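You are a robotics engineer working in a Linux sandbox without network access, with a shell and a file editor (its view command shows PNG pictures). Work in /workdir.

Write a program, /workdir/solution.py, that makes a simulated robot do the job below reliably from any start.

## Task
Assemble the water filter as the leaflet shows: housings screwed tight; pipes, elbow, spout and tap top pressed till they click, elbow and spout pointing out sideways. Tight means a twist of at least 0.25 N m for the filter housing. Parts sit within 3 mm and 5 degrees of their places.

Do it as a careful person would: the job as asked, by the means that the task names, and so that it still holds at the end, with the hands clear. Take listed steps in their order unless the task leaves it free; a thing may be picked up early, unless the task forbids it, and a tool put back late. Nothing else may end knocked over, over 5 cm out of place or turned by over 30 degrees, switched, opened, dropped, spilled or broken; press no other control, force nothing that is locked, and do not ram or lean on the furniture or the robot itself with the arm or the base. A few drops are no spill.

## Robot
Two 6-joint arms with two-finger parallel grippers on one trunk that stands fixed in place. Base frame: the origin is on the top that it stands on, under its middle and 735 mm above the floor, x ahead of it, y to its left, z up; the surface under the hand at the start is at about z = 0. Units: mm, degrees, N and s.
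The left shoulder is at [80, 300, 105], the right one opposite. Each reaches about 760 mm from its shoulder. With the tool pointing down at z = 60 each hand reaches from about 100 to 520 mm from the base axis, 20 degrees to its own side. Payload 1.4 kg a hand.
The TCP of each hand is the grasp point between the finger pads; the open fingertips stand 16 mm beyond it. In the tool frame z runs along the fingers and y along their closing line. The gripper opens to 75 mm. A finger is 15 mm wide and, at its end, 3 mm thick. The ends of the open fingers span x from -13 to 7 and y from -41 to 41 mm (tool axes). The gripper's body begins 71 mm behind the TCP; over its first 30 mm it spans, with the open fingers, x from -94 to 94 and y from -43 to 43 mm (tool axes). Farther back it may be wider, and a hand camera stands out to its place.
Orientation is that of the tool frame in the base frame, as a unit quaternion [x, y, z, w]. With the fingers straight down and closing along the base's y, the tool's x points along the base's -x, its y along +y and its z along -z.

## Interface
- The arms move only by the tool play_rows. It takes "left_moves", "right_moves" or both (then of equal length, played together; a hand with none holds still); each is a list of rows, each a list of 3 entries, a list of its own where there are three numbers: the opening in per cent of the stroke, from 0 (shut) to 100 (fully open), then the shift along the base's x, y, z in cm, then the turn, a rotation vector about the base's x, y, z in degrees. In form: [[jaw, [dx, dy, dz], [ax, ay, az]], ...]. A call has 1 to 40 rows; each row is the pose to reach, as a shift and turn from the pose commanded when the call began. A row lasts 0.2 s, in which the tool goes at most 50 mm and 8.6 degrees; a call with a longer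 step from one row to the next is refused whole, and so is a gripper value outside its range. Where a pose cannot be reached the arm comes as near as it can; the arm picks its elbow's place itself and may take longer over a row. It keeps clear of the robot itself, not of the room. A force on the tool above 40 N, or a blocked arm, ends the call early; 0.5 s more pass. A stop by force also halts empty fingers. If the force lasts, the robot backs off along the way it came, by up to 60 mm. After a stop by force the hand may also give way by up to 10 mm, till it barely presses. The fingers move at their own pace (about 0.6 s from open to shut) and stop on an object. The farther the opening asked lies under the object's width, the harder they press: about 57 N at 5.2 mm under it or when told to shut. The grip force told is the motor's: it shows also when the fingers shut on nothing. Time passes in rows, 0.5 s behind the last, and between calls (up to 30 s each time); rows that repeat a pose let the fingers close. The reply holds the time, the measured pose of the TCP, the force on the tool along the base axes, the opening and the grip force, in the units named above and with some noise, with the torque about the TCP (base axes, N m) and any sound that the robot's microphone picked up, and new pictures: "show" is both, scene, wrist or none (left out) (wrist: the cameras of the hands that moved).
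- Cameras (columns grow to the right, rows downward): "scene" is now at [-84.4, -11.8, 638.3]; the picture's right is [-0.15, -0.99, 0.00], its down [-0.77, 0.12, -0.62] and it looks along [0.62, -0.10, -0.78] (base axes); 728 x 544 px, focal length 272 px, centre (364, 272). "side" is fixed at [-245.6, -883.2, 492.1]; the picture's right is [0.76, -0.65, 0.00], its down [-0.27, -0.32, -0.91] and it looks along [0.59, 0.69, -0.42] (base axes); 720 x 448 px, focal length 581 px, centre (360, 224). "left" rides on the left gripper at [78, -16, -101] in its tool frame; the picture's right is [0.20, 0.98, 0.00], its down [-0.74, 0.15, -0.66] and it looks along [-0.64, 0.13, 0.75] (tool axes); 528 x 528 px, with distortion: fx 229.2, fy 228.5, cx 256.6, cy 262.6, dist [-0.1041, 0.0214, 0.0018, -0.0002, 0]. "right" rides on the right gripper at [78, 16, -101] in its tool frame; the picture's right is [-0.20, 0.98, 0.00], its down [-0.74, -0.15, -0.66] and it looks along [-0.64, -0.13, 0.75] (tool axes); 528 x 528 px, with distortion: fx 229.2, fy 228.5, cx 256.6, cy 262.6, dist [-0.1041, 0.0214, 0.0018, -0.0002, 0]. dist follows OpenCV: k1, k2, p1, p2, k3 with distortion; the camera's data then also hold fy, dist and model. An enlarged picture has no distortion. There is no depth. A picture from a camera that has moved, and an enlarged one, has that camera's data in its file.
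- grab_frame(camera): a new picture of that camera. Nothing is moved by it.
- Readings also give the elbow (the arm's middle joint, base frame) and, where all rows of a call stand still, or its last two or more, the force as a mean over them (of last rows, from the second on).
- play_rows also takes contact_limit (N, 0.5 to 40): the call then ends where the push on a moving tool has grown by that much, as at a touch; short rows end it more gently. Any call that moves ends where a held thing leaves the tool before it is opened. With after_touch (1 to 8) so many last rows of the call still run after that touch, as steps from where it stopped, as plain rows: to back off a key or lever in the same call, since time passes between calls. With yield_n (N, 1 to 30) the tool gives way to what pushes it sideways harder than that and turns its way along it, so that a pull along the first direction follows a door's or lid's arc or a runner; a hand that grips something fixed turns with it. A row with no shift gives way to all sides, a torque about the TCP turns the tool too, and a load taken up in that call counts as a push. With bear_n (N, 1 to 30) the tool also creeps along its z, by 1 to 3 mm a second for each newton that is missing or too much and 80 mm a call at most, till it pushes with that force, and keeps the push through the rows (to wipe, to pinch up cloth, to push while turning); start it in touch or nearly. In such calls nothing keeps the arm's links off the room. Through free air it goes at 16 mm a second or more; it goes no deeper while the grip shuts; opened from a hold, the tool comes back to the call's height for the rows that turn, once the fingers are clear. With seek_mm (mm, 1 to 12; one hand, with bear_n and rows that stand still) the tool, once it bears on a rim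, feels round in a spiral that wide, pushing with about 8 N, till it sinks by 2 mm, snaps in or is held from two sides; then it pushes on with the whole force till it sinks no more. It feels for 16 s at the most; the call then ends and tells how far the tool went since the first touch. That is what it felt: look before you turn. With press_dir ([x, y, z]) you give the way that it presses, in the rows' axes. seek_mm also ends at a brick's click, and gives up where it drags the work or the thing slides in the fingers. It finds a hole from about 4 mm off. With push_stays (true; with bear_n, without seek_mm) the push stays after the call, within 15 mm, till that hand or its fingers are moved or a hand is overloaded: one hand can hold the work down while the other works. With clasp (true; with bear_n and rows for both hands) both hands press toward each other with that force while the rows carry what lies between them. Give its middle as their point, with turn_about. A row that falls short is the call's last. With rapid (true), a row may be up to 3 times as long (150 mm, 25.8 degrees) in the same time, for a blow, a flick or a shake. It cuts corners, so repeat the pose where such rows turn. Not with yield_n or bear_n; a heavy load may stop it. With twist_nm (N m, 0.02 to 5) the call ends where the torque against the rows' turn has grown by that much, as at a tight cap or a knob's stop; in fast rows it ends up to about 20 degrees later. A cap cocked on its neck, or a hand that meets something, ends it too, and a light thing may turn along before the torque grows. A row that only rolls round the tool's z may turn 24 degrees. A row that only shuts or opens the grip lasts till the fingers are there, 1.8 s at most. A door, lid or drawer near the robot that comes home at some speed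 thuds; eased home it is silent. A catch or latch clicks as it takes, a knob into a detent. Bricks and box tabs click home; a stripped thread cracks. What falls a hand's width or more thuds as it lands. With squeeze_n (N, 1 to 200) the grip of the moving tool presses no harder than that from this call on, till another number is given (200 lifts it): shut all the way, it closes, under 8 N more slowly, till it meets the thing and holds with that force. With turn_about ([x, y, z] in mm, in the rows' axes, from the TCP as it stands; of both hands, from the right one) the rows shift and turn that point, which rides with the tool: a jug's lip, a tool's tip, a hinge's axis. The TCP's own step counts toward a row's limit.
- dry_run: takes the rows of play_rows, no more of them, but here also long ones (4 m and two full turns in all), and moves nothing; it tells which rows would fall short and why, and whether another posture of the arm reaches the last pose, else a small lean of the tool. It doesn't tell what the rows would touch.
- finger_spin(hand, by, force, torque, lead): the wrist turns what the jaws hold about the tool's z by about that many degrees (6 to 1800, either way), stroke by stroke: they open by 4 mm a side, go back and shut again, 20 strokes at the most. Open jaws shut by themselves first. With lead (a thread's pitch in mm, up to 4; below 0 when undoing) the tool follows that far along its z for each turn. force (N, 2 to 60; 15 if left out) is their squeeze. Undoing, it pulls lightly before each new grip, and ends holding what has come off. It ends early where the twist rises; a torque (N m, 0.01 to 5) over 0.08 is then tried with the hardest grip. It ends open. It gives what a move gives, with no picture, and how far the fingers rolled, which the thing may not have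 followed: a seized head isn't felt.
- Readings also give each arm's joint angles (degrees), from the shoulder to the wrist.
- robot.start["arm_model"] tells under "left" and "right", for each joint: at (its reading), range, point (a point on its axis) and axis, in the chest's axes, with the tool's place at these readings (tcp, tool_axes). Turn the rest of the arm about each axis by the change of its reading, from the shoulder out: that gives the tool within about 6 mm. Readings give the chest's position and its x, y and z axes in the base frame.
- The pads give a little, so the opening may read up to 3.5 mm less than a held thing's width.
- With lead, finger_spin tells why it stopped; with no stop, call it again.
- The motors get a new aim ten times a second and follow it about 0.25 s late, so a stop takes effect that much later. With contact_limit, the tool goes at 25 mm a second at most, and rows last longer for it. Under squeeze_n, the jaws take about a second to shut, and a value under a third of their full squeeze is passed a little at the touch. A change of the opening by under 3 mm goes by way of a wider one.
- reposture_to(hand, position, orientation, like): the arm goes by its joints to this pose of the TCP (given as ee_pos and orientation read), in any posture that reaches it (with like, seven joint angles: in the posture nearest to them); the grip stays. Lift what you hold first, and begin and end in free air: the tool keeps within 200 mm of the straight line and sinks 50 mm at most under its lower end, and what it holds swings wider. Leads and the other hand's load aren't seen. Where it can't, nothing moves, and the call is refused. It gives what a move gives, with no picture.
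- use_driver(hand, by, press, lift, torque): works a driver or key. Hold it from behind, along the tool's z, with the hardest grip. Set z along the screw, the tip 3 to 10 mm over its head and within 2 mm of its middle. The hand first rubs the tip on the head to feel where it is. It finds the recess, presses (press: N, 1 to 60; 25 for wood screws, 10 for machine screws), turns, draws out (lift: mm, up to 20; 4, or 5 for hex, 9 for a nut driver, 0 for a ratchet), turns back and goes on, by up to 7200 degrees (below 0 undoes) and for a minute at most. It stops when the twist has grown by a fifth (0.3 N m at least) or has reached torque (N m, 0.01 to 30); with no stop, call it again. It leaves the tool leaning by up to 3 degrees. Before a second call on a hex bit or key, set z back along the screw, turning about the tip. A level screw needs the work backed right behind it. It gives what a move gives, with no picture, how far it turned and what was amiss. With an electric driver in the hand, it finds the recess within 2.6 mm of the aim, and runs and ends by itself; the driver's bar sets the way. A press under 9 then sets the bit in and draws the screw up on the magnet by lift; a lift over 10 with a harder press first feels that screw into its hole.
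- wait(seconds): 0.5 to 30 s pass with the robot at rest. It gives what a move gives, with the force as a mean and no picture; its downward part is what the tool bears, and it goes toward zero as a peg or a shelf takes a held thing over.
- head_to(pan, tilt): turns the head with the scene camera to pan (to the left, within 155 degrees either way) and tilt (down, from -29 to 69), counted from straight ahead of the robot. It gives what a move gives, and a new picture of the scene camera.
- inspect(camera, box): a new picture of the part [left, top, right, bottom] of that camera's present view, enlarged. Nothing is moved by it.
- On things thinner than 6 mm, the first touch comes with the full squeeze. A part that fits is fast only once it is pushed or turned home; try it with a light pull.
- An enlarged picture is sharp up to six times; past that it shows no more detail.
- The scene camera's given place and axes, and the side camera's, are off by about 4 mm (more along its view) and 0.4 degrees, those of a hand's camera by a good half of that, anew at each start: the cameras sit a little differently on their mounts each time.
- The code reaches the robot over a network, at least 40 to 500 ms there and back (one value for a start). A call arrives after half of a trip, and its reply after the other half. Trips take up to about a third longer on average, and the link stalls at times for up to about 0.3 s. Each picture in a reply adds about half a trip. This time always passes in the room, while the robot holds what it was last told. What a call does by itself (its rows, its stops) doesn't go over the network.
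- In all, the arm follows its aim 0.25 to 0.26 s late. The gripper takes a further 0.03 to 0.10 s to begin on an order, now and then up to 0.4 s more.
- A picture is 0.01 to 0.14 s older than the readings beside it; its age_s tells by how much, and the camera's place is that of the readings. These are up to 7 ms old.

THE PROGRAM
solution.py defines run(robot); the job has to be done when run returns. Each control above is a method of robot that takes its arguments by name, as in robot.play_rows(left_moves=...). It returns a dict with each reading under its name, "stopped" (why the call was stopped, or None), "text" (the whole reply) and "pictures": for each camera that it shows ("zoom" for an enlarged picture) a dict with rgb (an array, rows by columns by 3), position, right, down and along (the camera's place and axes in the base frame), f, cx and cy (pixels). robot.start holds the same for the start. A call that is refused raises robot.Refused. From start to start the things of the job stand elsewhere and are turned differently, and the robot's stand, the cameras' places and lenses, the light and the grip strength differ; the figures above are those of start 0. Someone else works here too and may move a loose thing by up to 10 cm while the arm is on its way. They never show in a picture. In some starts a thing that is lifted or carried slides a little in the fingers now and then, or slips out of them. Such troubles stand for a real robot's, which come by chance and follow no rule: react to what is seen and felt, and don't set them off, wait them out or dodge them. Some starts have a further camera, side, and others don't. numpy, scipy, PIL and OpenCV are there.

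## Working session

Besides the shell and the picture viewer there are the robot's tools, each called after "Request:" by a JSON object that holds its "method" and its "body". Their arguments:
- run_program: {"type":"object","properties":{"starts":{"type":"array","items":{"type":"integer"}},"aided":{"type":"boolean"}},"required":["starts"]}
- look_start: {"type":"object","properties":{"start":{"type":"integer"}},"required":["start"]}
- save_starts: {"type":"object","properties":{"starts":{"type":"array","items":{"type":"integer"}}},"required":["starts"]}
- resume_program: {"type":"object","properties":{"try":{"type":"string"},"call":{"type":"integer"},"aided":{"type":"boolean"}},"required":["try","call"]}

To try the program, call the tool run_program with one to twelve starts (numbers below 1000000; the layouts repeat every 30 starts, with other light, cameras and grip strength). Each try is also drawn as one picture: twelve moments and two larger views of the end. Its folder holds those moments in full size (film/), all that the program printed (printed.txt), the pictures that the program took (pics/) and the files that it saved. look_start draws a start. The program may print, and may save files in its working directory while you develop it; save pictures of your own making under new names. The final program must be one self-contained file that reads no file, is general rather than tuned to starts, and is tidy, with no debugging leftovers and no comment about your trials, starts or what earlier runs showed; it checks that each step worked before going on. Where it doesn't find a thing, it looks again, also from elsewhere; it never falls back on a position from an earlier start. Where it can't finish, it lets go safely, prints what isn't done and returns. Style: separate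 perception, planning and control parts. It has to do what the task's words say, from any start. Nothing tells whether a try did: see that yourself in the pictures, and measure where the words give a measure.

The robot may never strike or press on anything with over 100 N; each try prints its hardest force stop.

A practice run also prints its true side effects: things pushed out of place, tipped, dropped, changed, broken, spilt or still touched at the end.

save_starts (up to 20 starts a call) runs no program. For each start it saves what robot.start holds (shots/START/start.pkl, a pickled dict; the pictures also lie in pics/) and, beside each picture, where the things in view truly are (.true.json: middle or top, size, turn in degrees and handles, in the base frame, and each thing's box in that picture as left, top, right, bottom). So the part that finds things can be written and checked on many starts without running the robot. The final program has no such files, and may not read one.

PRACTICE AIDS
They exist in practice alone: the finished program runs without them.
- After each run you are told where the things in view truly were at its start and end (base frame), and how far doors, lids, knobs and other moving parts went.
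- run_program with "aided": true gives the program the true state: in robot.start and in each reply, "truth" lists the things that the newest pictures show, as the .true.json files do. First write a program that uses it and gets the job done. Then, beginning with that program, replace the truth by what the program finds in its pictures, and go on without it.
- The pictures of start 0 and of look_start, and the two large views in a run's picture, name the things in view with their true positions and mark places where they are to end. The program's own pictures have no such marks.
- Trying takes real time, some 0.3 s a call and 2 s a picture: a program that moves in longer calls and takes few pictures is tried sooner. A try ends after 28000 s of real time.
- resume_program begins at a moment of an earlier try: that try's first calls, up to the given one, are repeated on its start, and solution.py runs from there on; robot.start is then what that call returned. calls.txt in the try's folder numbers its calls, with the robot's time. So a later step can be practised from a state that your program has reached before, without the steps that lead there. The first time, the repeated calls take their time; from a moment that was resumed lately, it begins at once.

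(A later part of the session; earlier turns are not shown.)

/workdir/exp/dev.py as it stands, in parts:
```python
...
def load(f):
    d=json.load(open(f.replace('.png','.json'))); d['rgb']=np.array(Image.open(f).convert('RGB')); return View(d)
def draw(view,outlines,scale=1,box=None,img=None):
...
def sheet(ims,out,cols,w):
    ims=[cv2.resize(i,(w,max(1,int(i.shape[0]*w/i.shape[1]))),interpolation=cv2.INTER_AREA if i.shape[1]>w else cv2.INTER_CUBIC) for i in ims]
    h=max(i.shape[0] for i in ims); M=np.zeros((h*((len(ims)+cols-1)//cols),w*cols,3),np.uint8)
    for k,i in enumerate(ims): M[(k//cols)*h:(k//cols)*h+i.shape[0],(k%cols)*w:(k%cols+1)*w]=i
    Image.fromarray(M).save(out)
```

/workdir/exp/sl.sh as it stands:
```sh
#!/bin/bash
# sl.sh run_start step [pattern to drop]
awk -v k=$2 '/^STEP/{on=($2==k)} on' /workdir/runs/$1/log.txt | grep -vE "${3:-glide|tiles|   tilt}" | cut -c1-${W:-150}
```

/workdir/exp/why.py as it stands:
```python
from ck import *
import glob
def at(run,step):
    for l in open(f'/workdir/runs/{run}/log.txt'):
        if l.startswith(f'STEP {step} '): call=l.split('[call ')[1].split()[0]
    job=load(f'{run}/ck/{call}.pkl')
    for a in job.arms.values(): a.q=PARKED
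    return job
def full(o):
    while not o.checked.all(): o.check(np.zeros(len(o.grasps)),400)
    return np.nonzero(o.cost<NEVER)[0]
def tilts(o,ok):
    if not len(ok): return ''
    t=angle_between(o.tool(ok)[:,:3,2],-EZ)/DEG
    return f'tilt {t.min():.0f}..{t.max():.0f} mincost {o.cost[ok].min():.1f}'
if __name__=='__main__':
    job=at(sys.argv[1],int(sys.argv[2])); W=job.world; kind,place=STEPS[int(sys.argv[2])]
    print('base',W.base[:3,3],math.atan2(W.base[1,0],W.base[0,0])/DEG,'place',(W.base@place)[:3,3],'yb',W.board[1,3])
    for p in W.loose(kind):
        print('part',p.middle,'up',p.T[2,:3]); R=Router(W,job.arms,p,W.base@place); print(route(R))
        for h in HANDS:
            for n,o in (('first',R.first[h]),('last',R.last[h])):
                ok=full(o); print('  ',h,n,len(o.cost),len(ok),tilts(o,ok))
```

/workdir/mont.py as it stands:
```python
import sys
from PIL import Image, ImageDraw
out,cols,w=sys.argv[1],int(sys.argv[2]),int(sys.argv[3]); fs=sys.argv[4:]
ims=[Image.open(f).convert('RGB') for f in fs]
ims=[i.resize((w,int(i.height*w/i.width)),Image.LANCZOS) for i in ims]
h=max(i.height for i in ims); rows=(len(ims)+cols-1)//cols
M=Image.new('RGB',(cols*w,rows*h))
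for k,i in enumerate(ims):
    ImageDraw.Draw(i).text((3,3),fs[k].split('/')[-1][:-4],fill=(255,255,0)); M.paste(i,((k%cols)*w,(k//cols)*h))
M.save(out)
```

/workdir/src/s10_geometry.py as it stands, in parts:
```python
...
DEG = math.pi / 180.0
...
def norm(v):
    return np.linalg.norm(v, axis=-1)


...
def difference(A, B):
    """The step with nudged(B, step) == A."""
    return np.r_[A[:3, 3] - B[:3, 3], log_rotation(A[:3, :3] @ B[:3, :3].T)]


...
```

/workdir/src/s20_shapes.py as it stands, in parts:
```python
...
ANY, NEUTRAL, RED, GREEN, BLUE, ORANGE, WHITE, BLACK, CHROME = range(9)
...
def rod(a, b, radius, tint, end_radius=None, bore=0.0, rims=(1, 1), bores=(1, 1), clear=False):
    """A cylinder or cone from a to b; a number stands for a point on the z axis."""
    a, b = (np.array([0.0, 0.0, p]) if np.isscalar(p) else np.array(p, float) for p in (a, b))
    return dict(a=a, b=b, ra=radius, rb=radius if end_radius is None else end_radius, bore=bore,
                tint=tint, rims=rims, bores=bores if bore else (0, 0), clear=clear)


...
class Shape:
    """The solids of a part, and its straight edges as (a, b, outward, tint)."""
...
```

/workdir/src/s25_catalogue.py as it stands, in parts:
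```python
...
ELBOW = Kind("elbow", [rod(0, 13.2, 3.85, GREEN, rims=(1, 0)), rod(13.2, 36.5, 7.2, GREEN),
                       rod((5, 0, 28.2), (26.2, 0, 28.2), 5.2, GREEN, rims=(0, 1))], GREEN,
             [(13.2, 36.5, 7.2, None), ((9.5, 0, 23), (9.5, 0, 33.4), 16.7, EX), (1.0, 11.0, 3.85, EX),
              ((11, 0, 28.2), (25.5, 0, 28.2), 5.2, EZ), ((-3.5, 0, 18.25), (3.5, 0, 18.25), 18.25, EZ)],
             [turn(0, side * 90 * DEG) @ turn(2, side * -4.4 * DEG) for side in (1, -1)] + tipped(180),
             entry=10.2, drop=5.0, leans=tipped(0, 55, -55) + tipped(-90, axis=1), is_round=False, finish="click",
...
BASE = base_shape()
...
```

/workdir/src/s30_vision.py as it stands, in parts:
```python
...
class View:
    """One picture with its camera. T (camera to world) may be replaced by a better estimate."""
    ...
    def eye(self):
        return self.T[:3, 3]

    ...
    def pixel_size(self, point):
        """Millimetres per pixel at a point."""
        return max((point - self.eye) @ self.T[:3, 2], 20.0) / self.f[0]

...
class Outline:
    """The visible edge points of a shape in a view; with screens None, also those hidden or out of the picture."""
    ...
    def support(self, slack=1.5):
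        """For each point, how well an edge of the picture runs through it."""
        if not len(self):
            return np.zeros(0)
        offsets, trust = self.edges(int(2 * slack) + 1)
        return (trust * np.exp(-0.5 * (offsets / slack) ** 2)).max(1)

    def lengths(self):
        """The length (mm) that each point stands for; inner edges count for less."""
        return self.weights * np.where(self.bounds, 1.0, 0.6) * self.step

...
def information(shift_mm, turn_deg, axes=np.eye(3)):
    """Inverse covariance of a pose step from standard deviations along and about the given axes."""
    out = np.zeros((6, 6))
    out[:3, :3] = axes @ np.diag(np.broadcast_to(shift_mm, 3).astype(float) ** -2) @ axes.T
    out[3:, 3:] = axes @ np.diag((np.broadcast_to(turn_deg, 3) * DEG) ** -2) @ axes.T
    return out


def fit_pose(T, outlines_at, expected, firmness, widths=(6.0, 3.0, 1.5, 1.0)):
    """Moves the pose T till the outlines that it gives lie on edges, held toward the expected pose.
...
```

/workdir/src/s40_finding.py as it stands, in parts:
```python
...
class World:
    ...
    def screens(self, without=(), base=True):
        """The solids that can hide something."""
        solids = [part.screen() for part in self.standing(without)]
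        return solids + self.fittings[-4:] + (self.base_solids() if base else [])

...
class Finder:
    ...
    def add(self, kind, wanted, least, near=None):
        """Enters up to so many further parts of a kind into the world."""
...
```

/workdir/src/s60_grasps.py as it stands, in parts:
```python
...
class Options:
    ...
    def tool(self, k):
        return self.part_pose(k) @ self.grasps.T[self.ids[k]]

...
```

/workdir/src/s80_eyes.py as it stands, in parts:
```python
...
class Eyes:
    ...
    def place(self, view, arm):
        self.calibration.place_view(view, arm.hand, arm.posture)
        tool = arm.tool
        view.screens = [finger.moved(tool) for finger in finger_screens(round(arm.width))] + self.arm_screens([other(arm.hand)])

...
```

View /workdir/v/m.png

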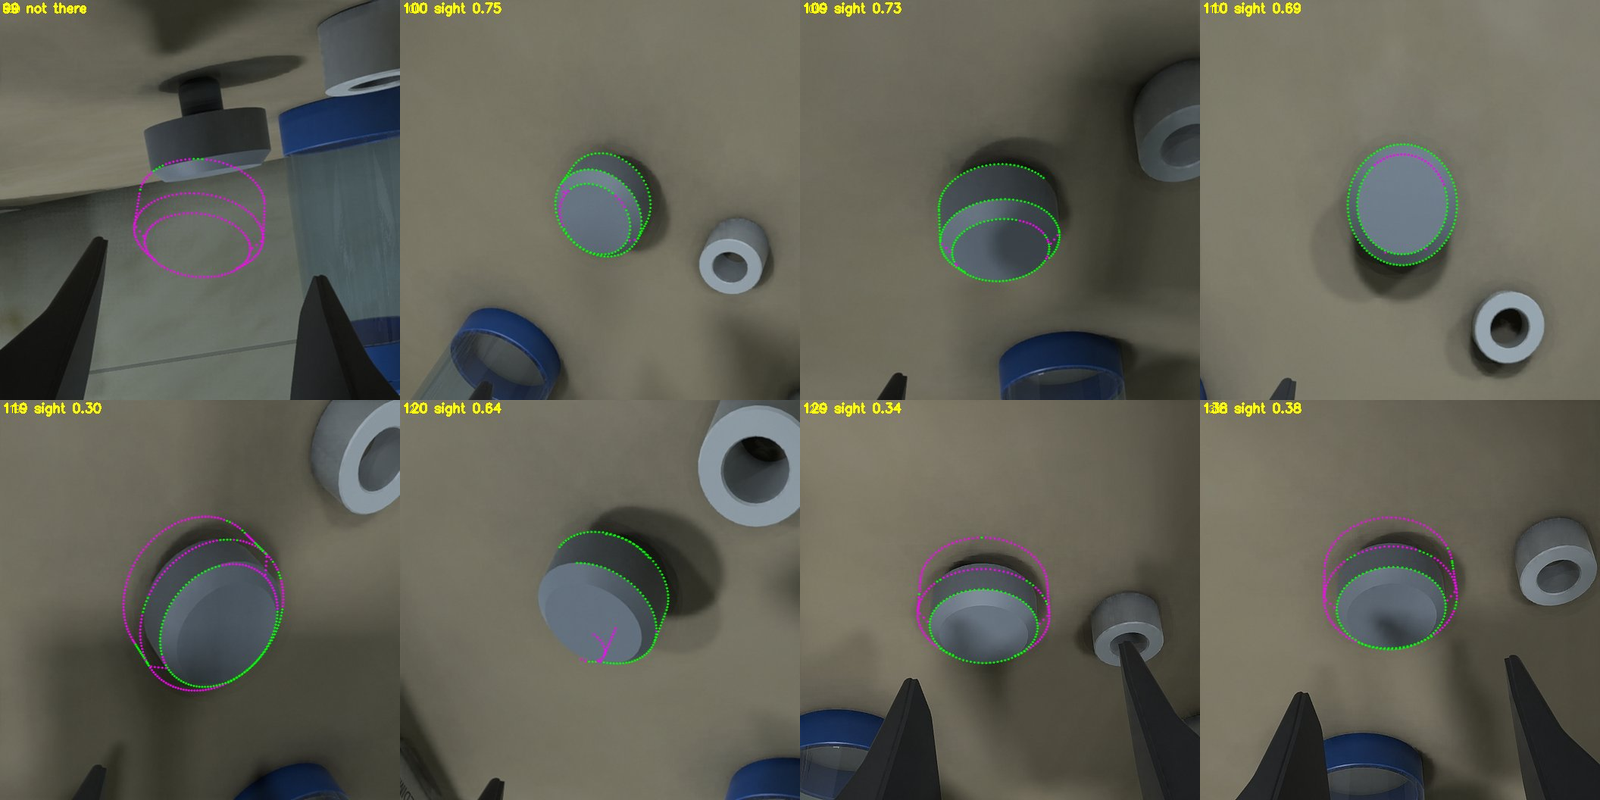

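```bash
cd /workdir; S='glide|tiles|   tilt|   sight|^survey'; exp/sl.sh 015_start17 8 "$S" | head -42; echo; exp/sl.sh 015_start7 8 "$S" | head -30;  grep -E "^survey" runs/015_start7/log.txt | head -4 | cut -c1-420; grep -E "^survey" runs/015_start17/log.txt | head -3 | cut -c1-420
```

```text
STEP 8 top guide [call 189 t 386 cpu 49 mem 313]
  leg right 23.56 stop tilt 45 > 34 w 32.00 at [169.2 144.7 11.5] [call 189 t 386 cpu 50 mem 313]
   look prior 0.80 81.26 ((0.79 80.31))
   part moved [1.21 4.16 0.58] 0.46
   gripped 30.60 of 32.00
   held 0.59 [-1.16 -0.05 0.26] [-0.05 0.17 0.24] #90
  onward 15.65 stop [170.9 -535.6 19.3] [0.98 -0.00 -0.19]
   held 0.57 [0.22 -0.07 -0.55] [0.50 0.23 0.71] #91
  leg right 7.75 final tilt 47 > 46 w 32.00 at [178.1 -526.4 15.9] [call 205 t 432 cpu 54 mem 313]
   look prior 0.57 50.85 ((0.80 93.53))
   part moved [13.4 -13.0 0.22] 0.71
   gripped 30.10 of 32.00
   held 0.75 [-0.64 -0.26 0.63] [-0.25 -0.44 2.04] #93
  onward 3.38 final [203.9 -158.4 137.2] [-0.01 0.01 1.00]
   held 0.78 [0.82 0.71 -1.01] [-0.49 0.06 -0.33] #94
   support 0.55 [0.43 0.22 90.5] #96
  at [-0.16 1.50 23.4]
   held 0.77 [0.00 -0.14 -0.04] [-0.01 0.06 -0.07] #97
   support 0.52 [0.20 0.95 90.5] #99
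  at [1.74 0.44 16.8]
  entered [-0.83 -0.39 5.56] of 9.50
  down [-1.14 -0.43 1.56]
  SITS top g 0.71 [-1.38 2.44 -1.49 0.30] free 0.71 [-1.35 2.31 -1.91 0.52] z 0.50 [-6.31 0.08] #101
  SITS top g 0.70 [-1.23 2.43 -1.07 0.36] free 0.65 [-1.71 2.37 -1.52 0.54] z 0.68 [-0.63 0.40] #103
 TROUBLE the top guide does not sit in its place [call 225 t 466 cpu 56 mem 313]
  leg right 4.92 final tilt 24 > 23 w 32.00 at [204.4 -158.2 146.7] [call 237 t 471 cpu 57 mem 313]
   look prior 0.00 -7.02 ()
   not there #112
   look prior 0.00 -0.00 ()
   not there #113
 TROUBLE the top guide is not where it was [call 241 t 480 cpu 58 mem 313]
  leg right 4.41 final tilt 35 > 31 w 32.00 at [265.1 107.4 29.1] [call 253 t 489 cpu 63 mem 313]
   look prior 0.14 -25.75 ()
   not there #122
   look prior 0.18 -16.58 ()
   not there #123
 TROUBLE the top guide is not where it was [call 257 t 506 cpu 63 mem 313]
  leg right 9.11 final tilt 52 > 46 w 32.00 at [256.0 -184.3 63.3] [call 269 t 515 cpu 71 mem 313]
   look prior 0.19 -18.30 ()
   not there #132
   look prior 0.14 -26.24 ()
   not there #133

STEP 8 top guide [call 210 t 420 cpu 45 mem 319]
  leg right 11.91 stop tilt 10 > 45 w 32.00 at [448.0 -232.2 24.4] [call 210 t 420 cpu 46 mem 319]
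   look prior 0.46 25.41 ((0.39 13.72))
   part moved [-2.21 -4.75 0.65] 4.90
   gripped 36.30 of 32.00
 TROUBLE the fingers did not close on the part [call 221 t 447 cpu 46 mem 319]
  leg right 7.55 final tilt 11 > 46 w 32.00 at [449.0 -237.4 24.3] [call 233 t 454 cpu 52 mem 319]
   look prior 0.46 24.83 ((0.42 17.92))
   part moved [-4.45 0.45 2.22] 12.06
 TROUBLE the fingers met something on their way [call 239 t 474 cpu 53 mem 319]
  leg left 3.51 final tilt 68 > 22 w 32.00 at [239.2 65.1 67.8] [call 251 t 479 cpu 63 mem 319]
   look prior 0.00 -0.00 ()
   not there #117
   look prior 0.15 -24.47 ()
   not there #118
 TROUBLE the top guide is not where it was [call 255 t 498 cpu 63 mem 319]
  leg left 11.35 stop tilt 19 > 34 w 32.00 at [109.1 73.8 60.2] [call 267 t 504 cpu 69 mem 319]
   look prior 0.21 -14.66 ()
   not there #127
   look prior 0.05 -40.14 ()
   not there #128
 TROUBLE the top guide is not where it was [call 271 t 523 cpu 70 mem 319]
  search [522.0 170.2 24.0] missing () #145 [call 294 t 556 cpu 87 mem 319]
  leg right 17.36 stop tilt 48 > 38 w 32.00 at [536.4 37.2 62.3] [call 294 t 556 cpu 89 mem 319]
   look prior 0.22 -13.00 ()
   not there #146
   look prior 0.20 -17.20 ()
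   not there #147
 TROUBLE the top guide is not where it was [call 299 t 568 cpu 89 mem 319]
  leg right 8.17 final tilt 30 > 46 w 32.00 at [453.2 -241.2 24.4] [call 320 t 574 cpu 102 mem 319]
survey (hous[413,537,72]0.55 hous[425,307,73]0.50 hous[286,582,60]0.49 oran[517,504,62]0.86 seal[272,-126,22]0.87 seal[272,-296,22]0.87 seal[272,-211,22]0.84 elbo[283,-380,6]0.82 link[501,-112,29]0.60 link[430,-322,30]0.57 tap[470,-401,11]0.69 whit[154,127,16]0.80 blac[291,124,61]0.93 spou[275,695,25]0.47 top[419,385,24]0.79 top[196,355,11]0.66 trim[704,-424,40]0.58 top[448,-232,24]0.41) missing ()
survey (hous[413,537,72]0.55 hous[425,307,73]0.50 hous[286,582,60]0.49 oran[517,504,62]0.86 elbo[283,-380,6]0.82 link[501,-112,29]0.60 link[430,-322,30]0.57 tap[470,-401,11]0.69 whit[154,127,16]0.80 blac[291,124,61]0.93 spou[275,695,25]0.47 top[419,385,24]0.79 top[196,355,11]0.66 trim[704,-424,40]0.58 top[448,-232,24]0.41) missing ()
survey (hous[413,537,72]0.55 hous[425,307,73]0.50 hous[286,582,60]0.49 elbo[283,-380,6]0.82 link[501,-112,29]0.60 link[430,-322,30]0.57 tap[470,-401,11]0.69 spou[275,695,25]0.47 trim[704,-424,40]0.58 top[449,-237,24]0.41) missing ()
survey (hous[413,537,72]0.55 hous[425,307,73]0.50 hous[286,582,60]0.49 elbo[283,-380,6]0.82 link[501,-112,29]0.60 link[430,-322,30]0.57 tap[470,-401,11]0.69 spou[275,695,25]0.47 trim[704,-424,40]0.58 top[239,65,68]0.40) missing ()
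survey (hous[394,175,74]0.55 hous[537,62,74]0.53 oran[184,62,50]0.85 seal[270,-424,22]0.90 seal[270,-508,22]0.88 seal[270,-594,22]0.87 elbo[376,-462,18]0.75 link[417,-684,17]0.71 link[180,-256,17]0.65 tap[436,-262,22]0.68 whit[197,245,50]0.84 blac[409,69,62]0.90 spou[299,-252,21]0.51 top[509,133,23]0.80 top[169,145,11]0.75 top[379,264,12]0.58 hous[540,212,72]0.50 trim[406,-664,28]0.52) missing ()
survey (hous[394,175,74]0.55 hous[537,62,74]0.53 elbo[376,-462,18]0.75 link[417,-684,17]0.71 link[180,-256,17]0.65 tap[436,-262,22]0.68 spou[299,-252,21]0.51 top[204,-158,147]0.75 hous[540,212,72]0.50 trim[406,-664,28]0.52) missing ()
survey (hous[394,175,74]0.55 hous[537,62,74]0.53 elbo[376,-462,18]0.75 link[417,-684,17]0.71 link[180,-256,17]0.65 tap[436,-262,22]0.68 spou[299,-252,21]0.51 hous[540,212,72]0.50 trim[406,-664,28]0.52 top[265,107,29]0.40) missing ()
```

```bash
cd /workdir; S='glide|tiles|   tilt|   sight|^survey|part moved|  at \['; W=130 exp/sl.sh 015_start0 14 "$S" | head -120
```

```text
STEP 14 elbow [call 629 t 1253 cpu 101 mem 308]
  leg right 32.11 stop tilt 45 > 34 w 33.40 at [391.0 -336.4 18.3] [call 629 t 1253 cpu 106 mem 308]
   look prior 0.63 42.98 ((0.65 45.47))
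   gripped 6.30 of 7.70
   slipped? (0.44 0.44 0.44 0.44)
   held 0.44 [-1.51 -0.22 3.31] [1.56 -1.43 1.32] #169
  onward 25.91 stop [363.4 149.0 48.5] [0.00 0.00 -1.00]
   held 0.59 [-0.71 0.14 0.11] [0.11 0.17 -0.05] #170
  leg right 40.29 stop tilt 38 > 38 w 14.40 at [353.2 145.1 30.3] [call 646 t 1301 cpu 121 mem 308]
   look prior 0.72 63.53 ((0.73 64.33) (0.59 36.71))
   gripped 13.50 of 14.40
   held 0.61 [0.56 0.33 -2.48] [-4.04 0.06 -2.96] #172
  onward 36.75 stop [245.2 47.6 48.5] [0.00 0.00 -1.00]
   held 0.63 [0.36 0.58 -1.24] [-0.52 -0.41 -0.10] #173
  leg right 22.21 stop tilt 45 > 32 w 14.40 at [249.6 40.1 30.3] [call 661 t 1352 cpu 140 mem 308]
   look prior 0.66 48.40 ((0.68 50.06) (0.38 4.07))
   gripped 13.50 of 14.40
   held 0.60 [1.48 -0.12 0.43] [-0.80 0.81 1.47] #175
  onward 17.56 stop [315.1 -6.90 25.9] [-0.15 0.97 -0.18]
   held 0.61 [0.19 -0.32 -0.29] [0.22 0.08 0.35] #176
  leg right 17.70 stop tilt 9 > 9 w 33.40 at [325.2 10.6 18.4] [call 676 t 1386 cpu 146 mem 308]
   look prior 0.78 78.29 ((0.79 80.62) (0.40 15.42))
   gripped 32.30 of 33.40
   held 0.64 [0.11 -0.12 -1.21] [-5.04 0.57 0.69] #178
  onward 27.34 stop [185.4 -423.1 9.27] [-0.01 1.00 -0.06]
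   held 0.54 [0.74 -0.03 -0.76] [0.32 -0.24 -0.32] #179
  leg right 17.38 stop tilt 9 > 9 w 33.40 at [173.9 -439.6 6.44] [call 692 t 1426 cpu 156 mem 308]
   look prior 0.79 80.16 ((0.79 79.84) (0.41 17.46))
   gripped 31.90 of 33.40
   held 0.52 [0.51 0.26 -2.08] [-1.41 0.29 0.34] #181
  onward 14.91 stop [270.6 38.4 19.2] [-0.08 1.00 0.00]
   held 0.64 [-0.65 -0.65 1.01] [-1.51 0.47 0.28] #182
  leg right 18.86 stop tilt 16 > 16 w 33.40 at [249.9 39.9 18.4] [call 707 t 1464 cpu 161 mem 308]
   look prior 0.75 69.25 ((0.75 69.66) (0.39 14.17))
   gripped 6.40 of 7.70
   held 0.63 [0.12 -0.50 -0.44] [0.37 -0.80 0.39] #184
  onward 15.67 stop [414.2 3.57 19.2] [-0.08 1.00 0.00]
   held 0.64 [-0.46 0.22 -0.11] [0.37 0.21 0.33] #185
  leg right 29.37 stop tilt 16 > 16 w 33.40 at [415.7 24.4 18.4] [call 722 t 1493 cpu 170 mem 308]
   look prior 0.81 82.68 ((0.81 79.10) (0.43 20.51))
   gripped 31.90 of 33.40
   held 0.65 [0.35 -0.35 -2.01] [-4.56 0.03 1.14] #187
  onward 27.76 stop [184.4 -423.3 13.0] [0.03 0.99 -0.16]
   held 0.55 [0.28 0.15 -0.68] [0.19 -0.11 -0.62] #188
  leg right 17.38 stop tilt 9 > 9 w 33.40 at [172.7 -441.2 6.44] [call 737 t 1536 cpu 181 mem 308]
   look prior 0.77 73.63 ((0.78 75.03) (0.44 22.39))
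   gripped 32.10 of 33.40
   held 0.53 [1.95 0.15 -1.93] [0.40 0.43 -0.21] #190
  onward 14.84 stop [267.5 28.2 19.2] [-0.08 1.00 0.00]
   held 0.71 [-0.47 -0.38 1.68] [-1.44 0.61 0.44] #191
  leg right 19.16 stop tilt 34 > 34 w 36.50 at [251.0 39.6 18.4] [call 753 t 1576 cpu 186 mem 308]
   look prior 0.73 61.91 ((0.73 62.52))
   gripped 36.80 of 36.50
   held 0.65 [-2.09 -0.05 0.01] [-3.05 -1.09 2.52] #193
  onward 15.66 stop [432.5 13.2 19.2] [-0.08 1.00 0.00]
   held 0.68 [-0.60 0.07 -0.15] [-0.23 0.02 -0.23] #194
  leg right 29.37 stop tilt 9 > 9 w 33.40 at [415.2 24.1 18.4] [call 768 t 1608 cpu 196 mem 308]
   look prior 0.73 68.97 ((0.74 69.70) (0.53 27.56))
   gripped 32.00 of 33.40
   slipped? (0.29 0.29 0.22 0.23 0.16 0.16 0.24 0.19)
   held 0.29 [-0.80 -0.20 3.12] [1.78 -4.25 -0.80] #196
 TROUBLE the elbow is not to be seen in the fingers [call 775 t 1628 cpu 200 mem 308]
   slipped? (0.44 0.36 0.38 0.30)
   held 0.44 [1.39 -0.03 -1.04] [0.37 2.16 -0.09] #205
  onward 14.61 stop [268.2 48.8 19.2] [-0.08 1.00 0.00]
   slipped? (0.39 0.39 0.33 0.33 0.27 0.26 0.22 0.27)
   held 0.39 [-1.77 -0.61 3.20] [1.62 -6.14 -0.59] #206
  leg right 21.87 stop tilt 23 > 69 w 33.40 at [250.2 38.9 18.4] [call 795 t 1651 cpu 205 mem 308]
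   look prior 0.77 71.87 ((0.77 71.66) (0.40 14.88))
   gripped 32.20 of 33.40
   held 0.60 [1.47 0.69 -1.10] [-1.45 2.04 -1.98] #208
  onward 17.07 stop [374.2 154.1 16.7] [-0.02 0.98 0.18]
   held 0.64 [-0.82 -0.15 1.12] [0.33 -1.96 -0.02] #209
  leg right 23.60 stop tilt 23 > 69 w 33.40 at [356.7 144.0 18.4] [call 811 t 1685 cpu 212 mem 308]
   look prior 0.73 65.92 ((0.74 65.76) (0.42 16.80))
   gripped 32.30 of 33.40
   held 0.63 [1.52 0.41 -0.75] [0.09 -2.48 -0.57] #211
  onward 16.25 stop [173.0 -143.8 41.3] [-0.00 -0.03 1.00]
   held 0.52 [-0.04 0.02 -0.23] [-0.65 -3.18 -0.25] #212
   held 0.47 [-0.44 -0.04 0.18] [0.15 -0.39 -0.41] #214
  entered [-1.54 -0.04 7.57] of 10.20
  down [-1.95 -0.03 4.79]
  leg right 4.85 final tilt 8 > 9 w 14.40 at [169.8 -134.5 59.6] [call 828 t 1717 cpu 218 mem 308]
   socketed 0.58 [-0.58 -0.20 -0.28] [-2.76 1.93 1.66] #217
   gripped 13.60 of 14.40
   slipped? (0.32 0.32 0.26 0.26 0.24 0.16 0.22 0.26)
   held 0.32 [-1.38 -0.37 -0.08] [-1.04 1.15 -0.91] #218
  onward 1.08 final [457.8 -141.1 48.1] [0.02 0.01 1.00]
   slipped? (0.30 0.30 0.25 0.25 0.22 0.21 0.11 0.20)
   held 0.30 [-1.57 0.17 0.21] [-0.05 3.42 -0.60] #219
 TROUBLE the elbow is not to be seen in the fingers [call 837 t 1741 cpu 220 mem 308]
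   slipped? (0.26 0.26 0.20 0.20 0.16 0.17 0.15 0.03)
   held 0.26 [-2.04 0.11 -0.37] [-0.19 3.41 0.15] #228
  anyhow 2.43
  onward 2.43 stop [232.7 47.9 16.9] [-0.45 0.63 0.63]
   slipped? (0.40 0.40 0.34 0.34 0.25 0.35 0.29 0.28)
   held 0.40 [-0.58 -0.13 -0.29] [0.58 -0.18 -0.86] #229
  leg right 35.97 stop tilt 3 > 3 w 36.50 at [250.0 38.4 18.4] [call 857 t 1764 cpu 227 mem 308]
   look prior 0.79 73.20 ((0.80 75.15))
   gripped 37.00 of 36.50
FAILED 14
   held 0.56 [0.43 0.02 -0.16] [1.39 1.44 0.04] #231
```

```bash
cd /workdir; d=runs/015_start0/dbg; python3 mont.py v/m.png 4 400 $d/169.jpg $d/196.jpg $d/206.jpg $d/212.jpg $d/217.jpg $d/218.jpg $d/219.jpg $d/228.jpg; for s in 2 4 7 8 17; do grep -B1 "not to be seen in the fingers" runs/015_start$s/log.txt | grep held | sed "s/^/$s /" | cut -c1-100; done
```

```text
2    held 0.24 [-8.08 1.78 14.7] [-2.34 1.49 0.36] #137
4    held 0.15 [-0.93 -1.08 -2.78] [-1.07 2.17 -0.49] #197
4    held 0.29 [-0.33 -0.27 -1.34] [-0.99 4.62 -0.84] #209
4    held 0.29 [-3.30 -0.95 0.14] [0.23 -0.05 1.29] #225
7    held 0.23 [-0.75 -1.86 -2.01] [-1.81 2.18 -1.08] #286
8    held 0.29 [0.34 0.50 -1.04] [-0.49 -0.94 0.67] #208
17    held 0.08 [0.74 0.05 -2.77] [-1.12 1.51 1.24] #206
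17    held 0.13 [6.97 0.23 5.66] [0.27 2.03 0.34] #210
17    held 0.24 [0.36 0.92 -1.59] [1.63 0.99 2.15] #283
17    held 0.28 [0.07 0.52 -0.12] [2.09 0.92 -0.76] #295
17    held 0.19 [-1.70 -0.19 1.07] [-0.17 1.71 0.44] #319
```

View /workdir/v/m.png

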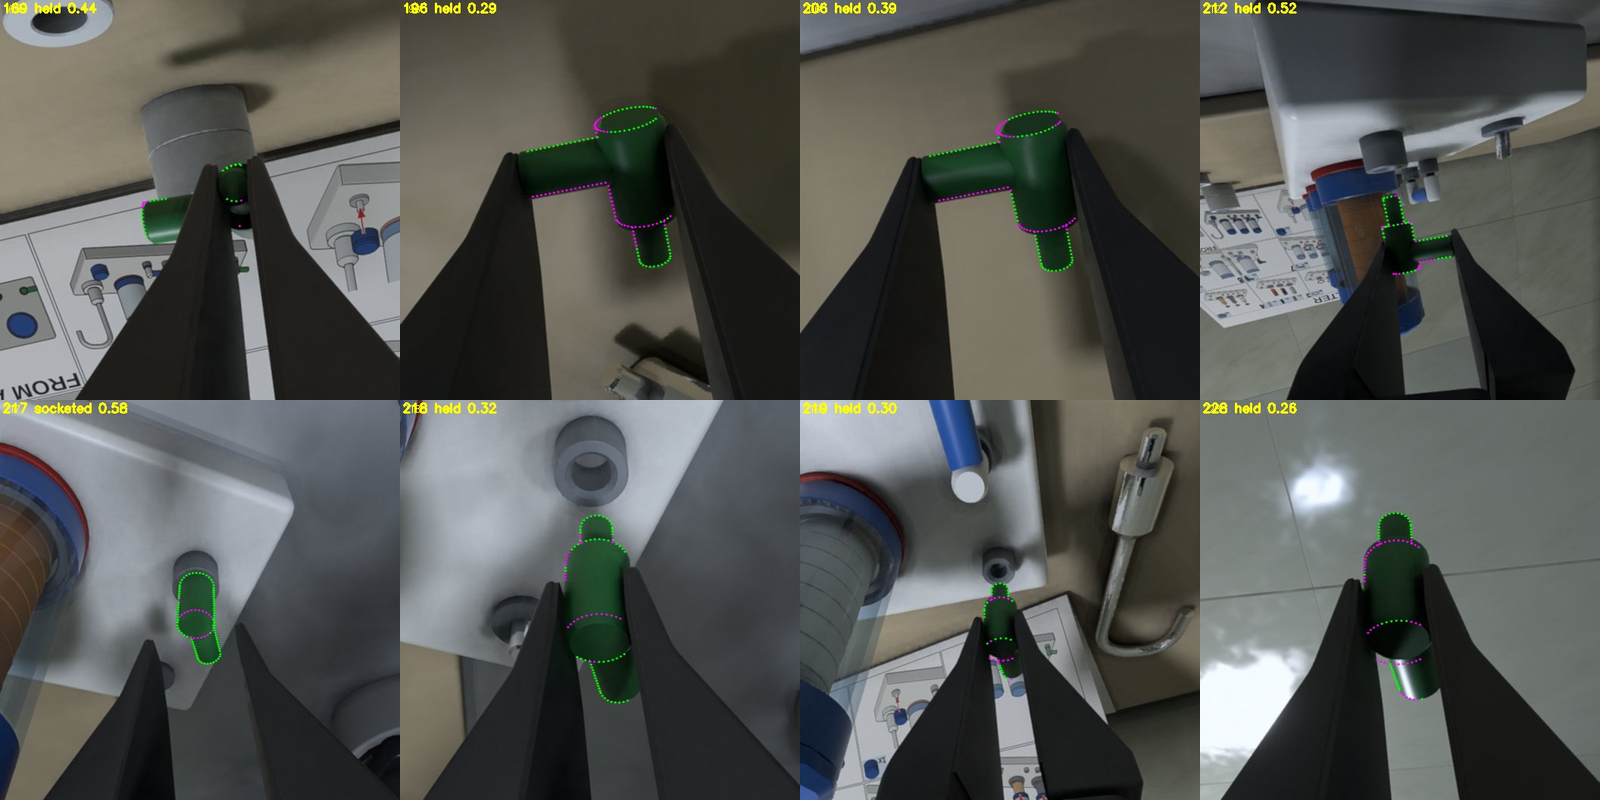

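```bash
cd /workdir; python3 -c "
import json,glob
S={}
for f in glob.glob('shots/*/pics/*.true.json'):
    for t in json.load(open(f))['things']: S.setdefault(t['name'],set()).add((tuple(t['size']),))
for k,v in S.items(): print(k,v)
"; for s in 1 2 4 7 8 9 5 15 17; do echo -n "$s: "; grep -E "^STEP 15|SITS elbow" runs/015_start$s/log.txt | cut -c1-110 | tr '\n' ' '; echo; done; cat exp/dev.py | head -30
```

```text
filter base {((330.0, 140.0, 61.0),)}
red seal ring {((59.0, 59.0, 5.0),)}
white sediment cartridge {((36.0, 36.0, 100.0),)}
grey top guide {((32.0, 32.0, 23.0),)}
black carbon cartridge {((36.0, 36.0, 100.0),)}
orange resin cartridge {((36.0, 36.0, 100.0),)}
chrome trim ring {((40.0, 40.0, 12.0),)}
filter housing {((56.0, 56.0, 119.0),)}
blue link pipe {((53.0, 13.0, 35.0),)}
green inlet elbow {((34.0, 15.0, 38.0),)}
1:   SITS elbow 0.43 [-0.37 0.34 0.49 0.25] free 0.42 [3.10 -1.71 1.59 2.51] z 0.41 [0.87 0.48] #297 STEP 15 trim ring [call 909 t 2004 cpu 182 mem 316] 
2:   SITS elbow 0.50 [-0.03 0.08 0.42 0.16] free 0.55 [1.73 -1.06 0.56 1.92] z 0.50 [0.42 0.32] #287 STEP 15 trim ring [call 889 t 1681 cpu 146 mem 316] 
4:   SITS elbow 0.60 [-0.12 -0.14 0.53 0.77] free 0.55 [1.95 -0.33 3.00 5.07] z 0.60 [0.78 0.63] #240 STEP 15 trim ring [call 797 t 1815 cpu 140 mem 308] 
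7:   SITS elbow 0.61 [0.29 -0.51 -0.07 0.49] free 0.55 [0.64 -2.08 -2.68 6.08] z 0.60 [0.34 0.58] #301 STEP 15 trim ring [call 805 t 1507 cpu 157 mem 319] 
8:   SITS elbow 0.61 [0.76 0.38 0.80 1.19] free 0.63 [-0.90 0.10 1.55 2.08] z 0.52 [2.03 0.34] #230 STEP 15 trim ring [call 755 t 1686 cpu 138 mem 316] 
9:   SITS elbow 0.53 [-0.64 -0.73 1.82 1.00] free 0.55 [-0.66 -0.74 1.86 3.25] z 0.54 [1.98 1.57] #156 STEP 15 trim ring [call 534 t 1377 cpu 65 mem 316] 
5:   SITS elbow 0.65 [-0.20 -0.06 0.50 0.22] free 0.71 [0.33 0.14 3.92 3.39] z 0.69 [2.50 0.24] #319 STEP 15 trim ring [call 775 t 1616 cpu 113 mem 313] 
15:   SITS elbow 0.45 [0.28 -0.20 0.53 0.18] free 0.46 [0.35 -0.26 0.71 1.03] z 0.46 [0.50 0.56] #262 STEP 15 trim ring [call 834 t 1898 cpu 129 mem 323] 
17:   SITS elbow 0.62 [0.76 -1.04 0.63 1.29] free 0.57 [1.53 -2.32 0.63 2.63] z 0.61 [0.48 0.39] #349 STEP 15 trim ring [call 1050 t 2158 cpu 310 mem 313] 
import sys; sys.path.insert(0,'/workdir/src')
import json, pickle, glob
from s30_vision import *
from PIL import Image
def load(f):
    d=json.load(open(f.replace('.png','.json'))); d['rgb']=np.array(Image.open(f).convert('RGB')); return View(d)
def draw(view,outlines,scale=1,box=None,img=None):
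    im=cv2.resize(view.rgb,None,fx=scale,fy=scale,interpolation=cv2.INTER_CUBIC) if img is None else img
    for o in outlines:
        s=o.support()
        for p,v in zip(o.pixels,s):
            cv2.circle(im,tuple(np.round(((p+.5)*scale-.5)*8).astype(int).tolist()),8,(0,255,0) if v>.4 else (255,0,255),-1,cv2.LINE_AA,3)
    if box is not None:
        b=(np.array(box)*scale).astype(int).clip(0); im=im[b[1]:b[3],b[0]:b[2]]
    return im
def sheet(ims,out,cols,w):
    ims=[cv2.resize(i,(w,max(1,int(i.shape[0]*w/i.shape[1]))),interpolation=cv2.INTER_AREA if i.shape[1]>w else cv2.INTER_CUBIC) for i in ims]
    h=max(i.shape[0] for i in ims); M=np.zeros((h*((len(ims)+cols-1)//cols),w*cols,3),np.uint8)
    for k,i in enumerate(ims): M[(k//cols)*h:(k//cols)*h+i.shape[0],(k%cols)*w:(k%cols+1)*w]=i
    Image.fromarray(M).save(out)
```

```bash
cd /workdir/exp; export OMP_NUM_THREADS=1; cat > dim2.py <<'EOF'
from why import *
import json
from PIL import Image
from dev import draw,sheet
def lastview(run,step):
    job=load(f"{run}/ck/{[l.split('[call ')[1].split()[0] for l in open(f'/workdir/runs/{run}/log.txt') if l.startswith(f'STEP {step} ')][0]}.pkl")
    call=int([l.split('[call ')[1].split()[0] for l in open(f'/workdir/runs/{run}/log.txt') if l.startswith(f'STEP {step} ')][0])
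    f=f'/workdir/runs/{run}/pics/{call:03d}_zoom.png'
    d=json.load(open(f.replace('.png','.json'))); d['rgb']=np.array(Image.open(f).convert('RGB')); v=View(d,job.eyes.white)
    arm=min(job.arms.values(),key=lambda a:norm(a.tool[:3,3]-v.eye)); job.eyes.place(v,arm)
    return job,v
def make(p):
    r,top,bot,oz,orr,ol=p
    return Shape([rod(0,bot,3.85,GREEN,rims=(1,0)),rod(bot,top,r,GREEN),rod((5,0,oz),(ol,0,oz),orr,GREEN,rims=(0,1))])
if __name__=='__main__':
    data=[]
    for s in (1,2,4,7,8,9,5,15,17):
        job,v=lastview(f'015_start{s}',15); W=job.world; p=[p for p in W.parts if p.kind is ELBOW][0]
        B,_=fit_pose(W.base,lambda T:[Outline(v,BASE,T,W.screens(base=False))],W.base,information(3,1),(3,2,1.3,1))
        data.append([v,B@p.place,W.screens([p]),B@p.place]); print(s,v.pixel_size(p.middle),difference(B,W.base)[:3])
    P=np.array([7.2,36.5,13.2,28.2,5.2,26.2])
    def score(P): 
        sh=make(P); return sum((lambda o:(o.support(2.0)*o.lengths()).sum()/o.lengths().sum())(Outline(v,sh,T,sc)) for v,T,sc,_ in data)/len(data)
    for it in range(4):
        sh=make(P)
        for d in data:
            d[1]=fit_pose(d[1],lambda T:[Outline(d[0],sh,T,d[2])],d[3],information((.3,.3,.05),(1.,1.,5)),(4,2.5,1.5,1))[0]
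        for k in range(6):
            c=[(score(P+np.eye(6)[k]*x),x) for x in np.array([-1,-.6,-.3,-.15,0,.15,.3,.6,1,1.5])*(.5 if k in(0,4) else 1)]; P[k]+=max(c)[1]
        print(P.round(2).tolist(),round(score(P),3))
    for d in data: print(difference(d[1],d[3])[:3],difference(d[1],d[3])[3:]/DEG)
    ims=[]
    for v,T,sc,_ in data:
        o=Outline(v,make(P),T,sc); c=o.pixels.mean(0); h=28/o.size; ims.append(draw(v,[o],2,(*(c-h),*(c+h))))
    sheet(ims,'/workdir/v/m.png',5,300)
EOF
python3 dim2.py
```

```text
Traceback (most recent call last):
  File "/workdir/exp/dim2.py", line 18, in <module>
    job,v=lastview(f'015_start{s}',15); W=job.world; p=[p for p in W.parts if p.kind is ELBOW][0]
          ~~~~~~~~^^^^^^^^^^^^^^^^^^^^
  File "/workdir/exp/dim2.py", line 9, in lastview
    d=json.load(open(f.replace('.png','.json'))); d['rgb']=np.array(Image.open(f).convert('RGB')); v=View(d,job.eyes.white)
                ~~~~^^^^^^^^^^^^^^^^^^^^^^^^^^^
FileNotFoundError: [Errno 2] No such file or directory: '/workdir/runs/015_start1/pics/909_zoom.json'
```

View /workdir/v/m.png

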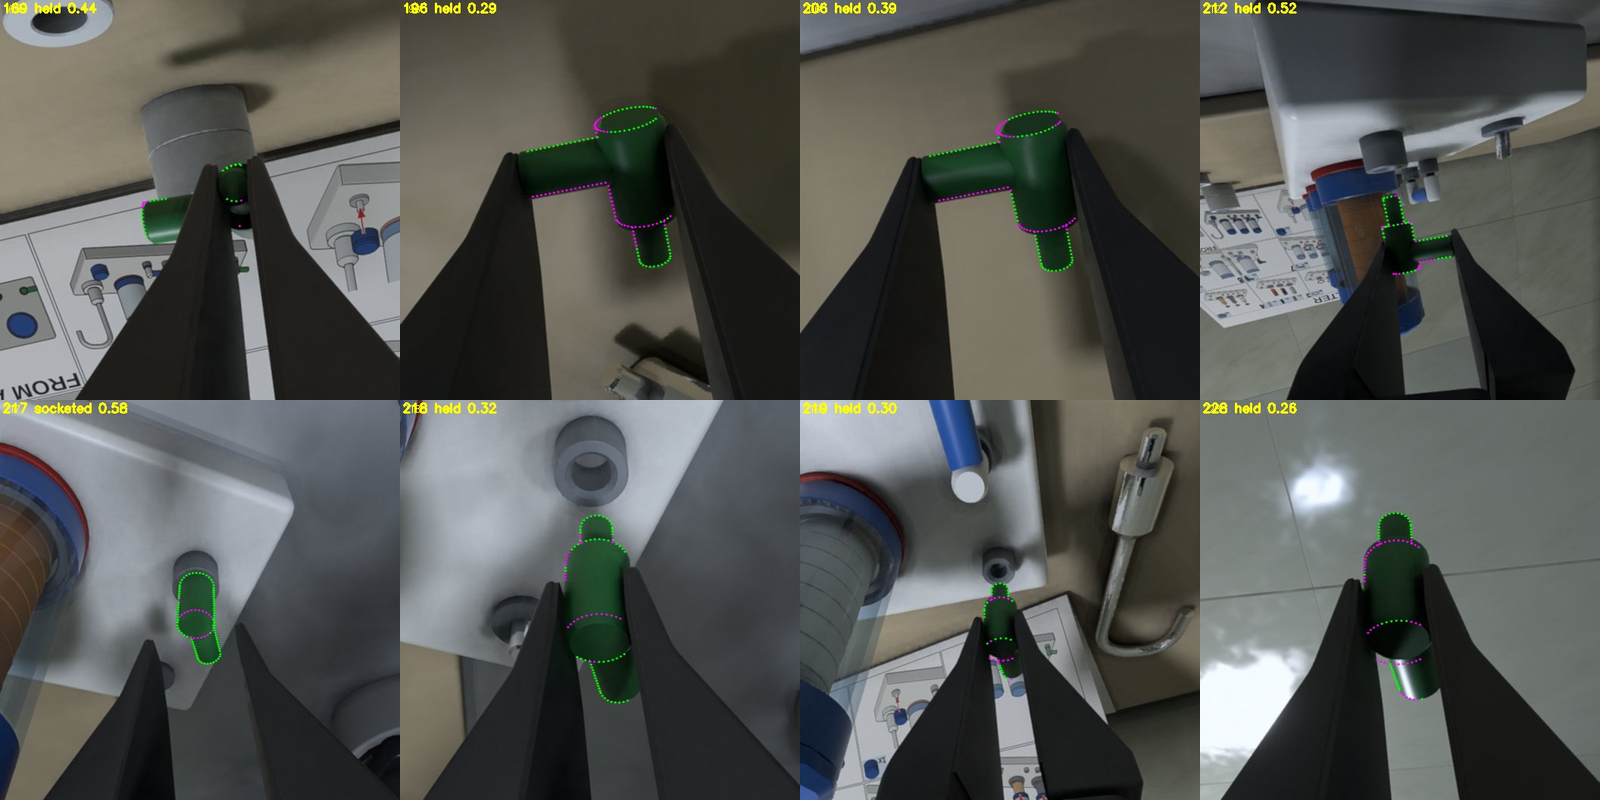

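```bash
cd /workdir; ls runs/015_start1/pics | wc -l; ls runs/015_start1/pics | sort -n | grep json | sed -n '1,8p;300,304p' | tr '\n' ' '; ls runs/015_start1/pics | sort -n | tail -3;  cat runs/015_start1/pics/$(ls runs/015_start1/pics | sort -n | grep json | sed -n '300p') | tr -d ' \n' | cut -c1-500; echo; sed -n '1,12p;905,911p' runs/015_start1/calls.txt | cut -c1-120
```

```text
576
000_left.json 000_right.json 000_scene.json 000_side.json 007_scene.json 008_scene.json 009_zoom.json 010_zoom.json 1081_zoom.png
1082_zoom.json
1082_zoom.png

1 6.6 s play_rows
2 7.4 s reposture_to
3 12.0 s play_rows
4 12.8 s reposture_to
5 14.0 s head_to
6 15.2 s head_to
7 15.4 s inspect
8 15.5 s inspect
9 15.6 s inspect
10 15.7 s inspect
11 15.8 s inspect
12 15.9 s inspect
905 2000.5 s play_rows
906 2001.5 s play_rows
907 2002.7 s play_rows
908 2003.7 s play_rows
909 2003.8 s inspect
910 2009.9 s play_rows
911 2009.9 s inspectcat: runs/015_start1/pics/: Is a directory
```

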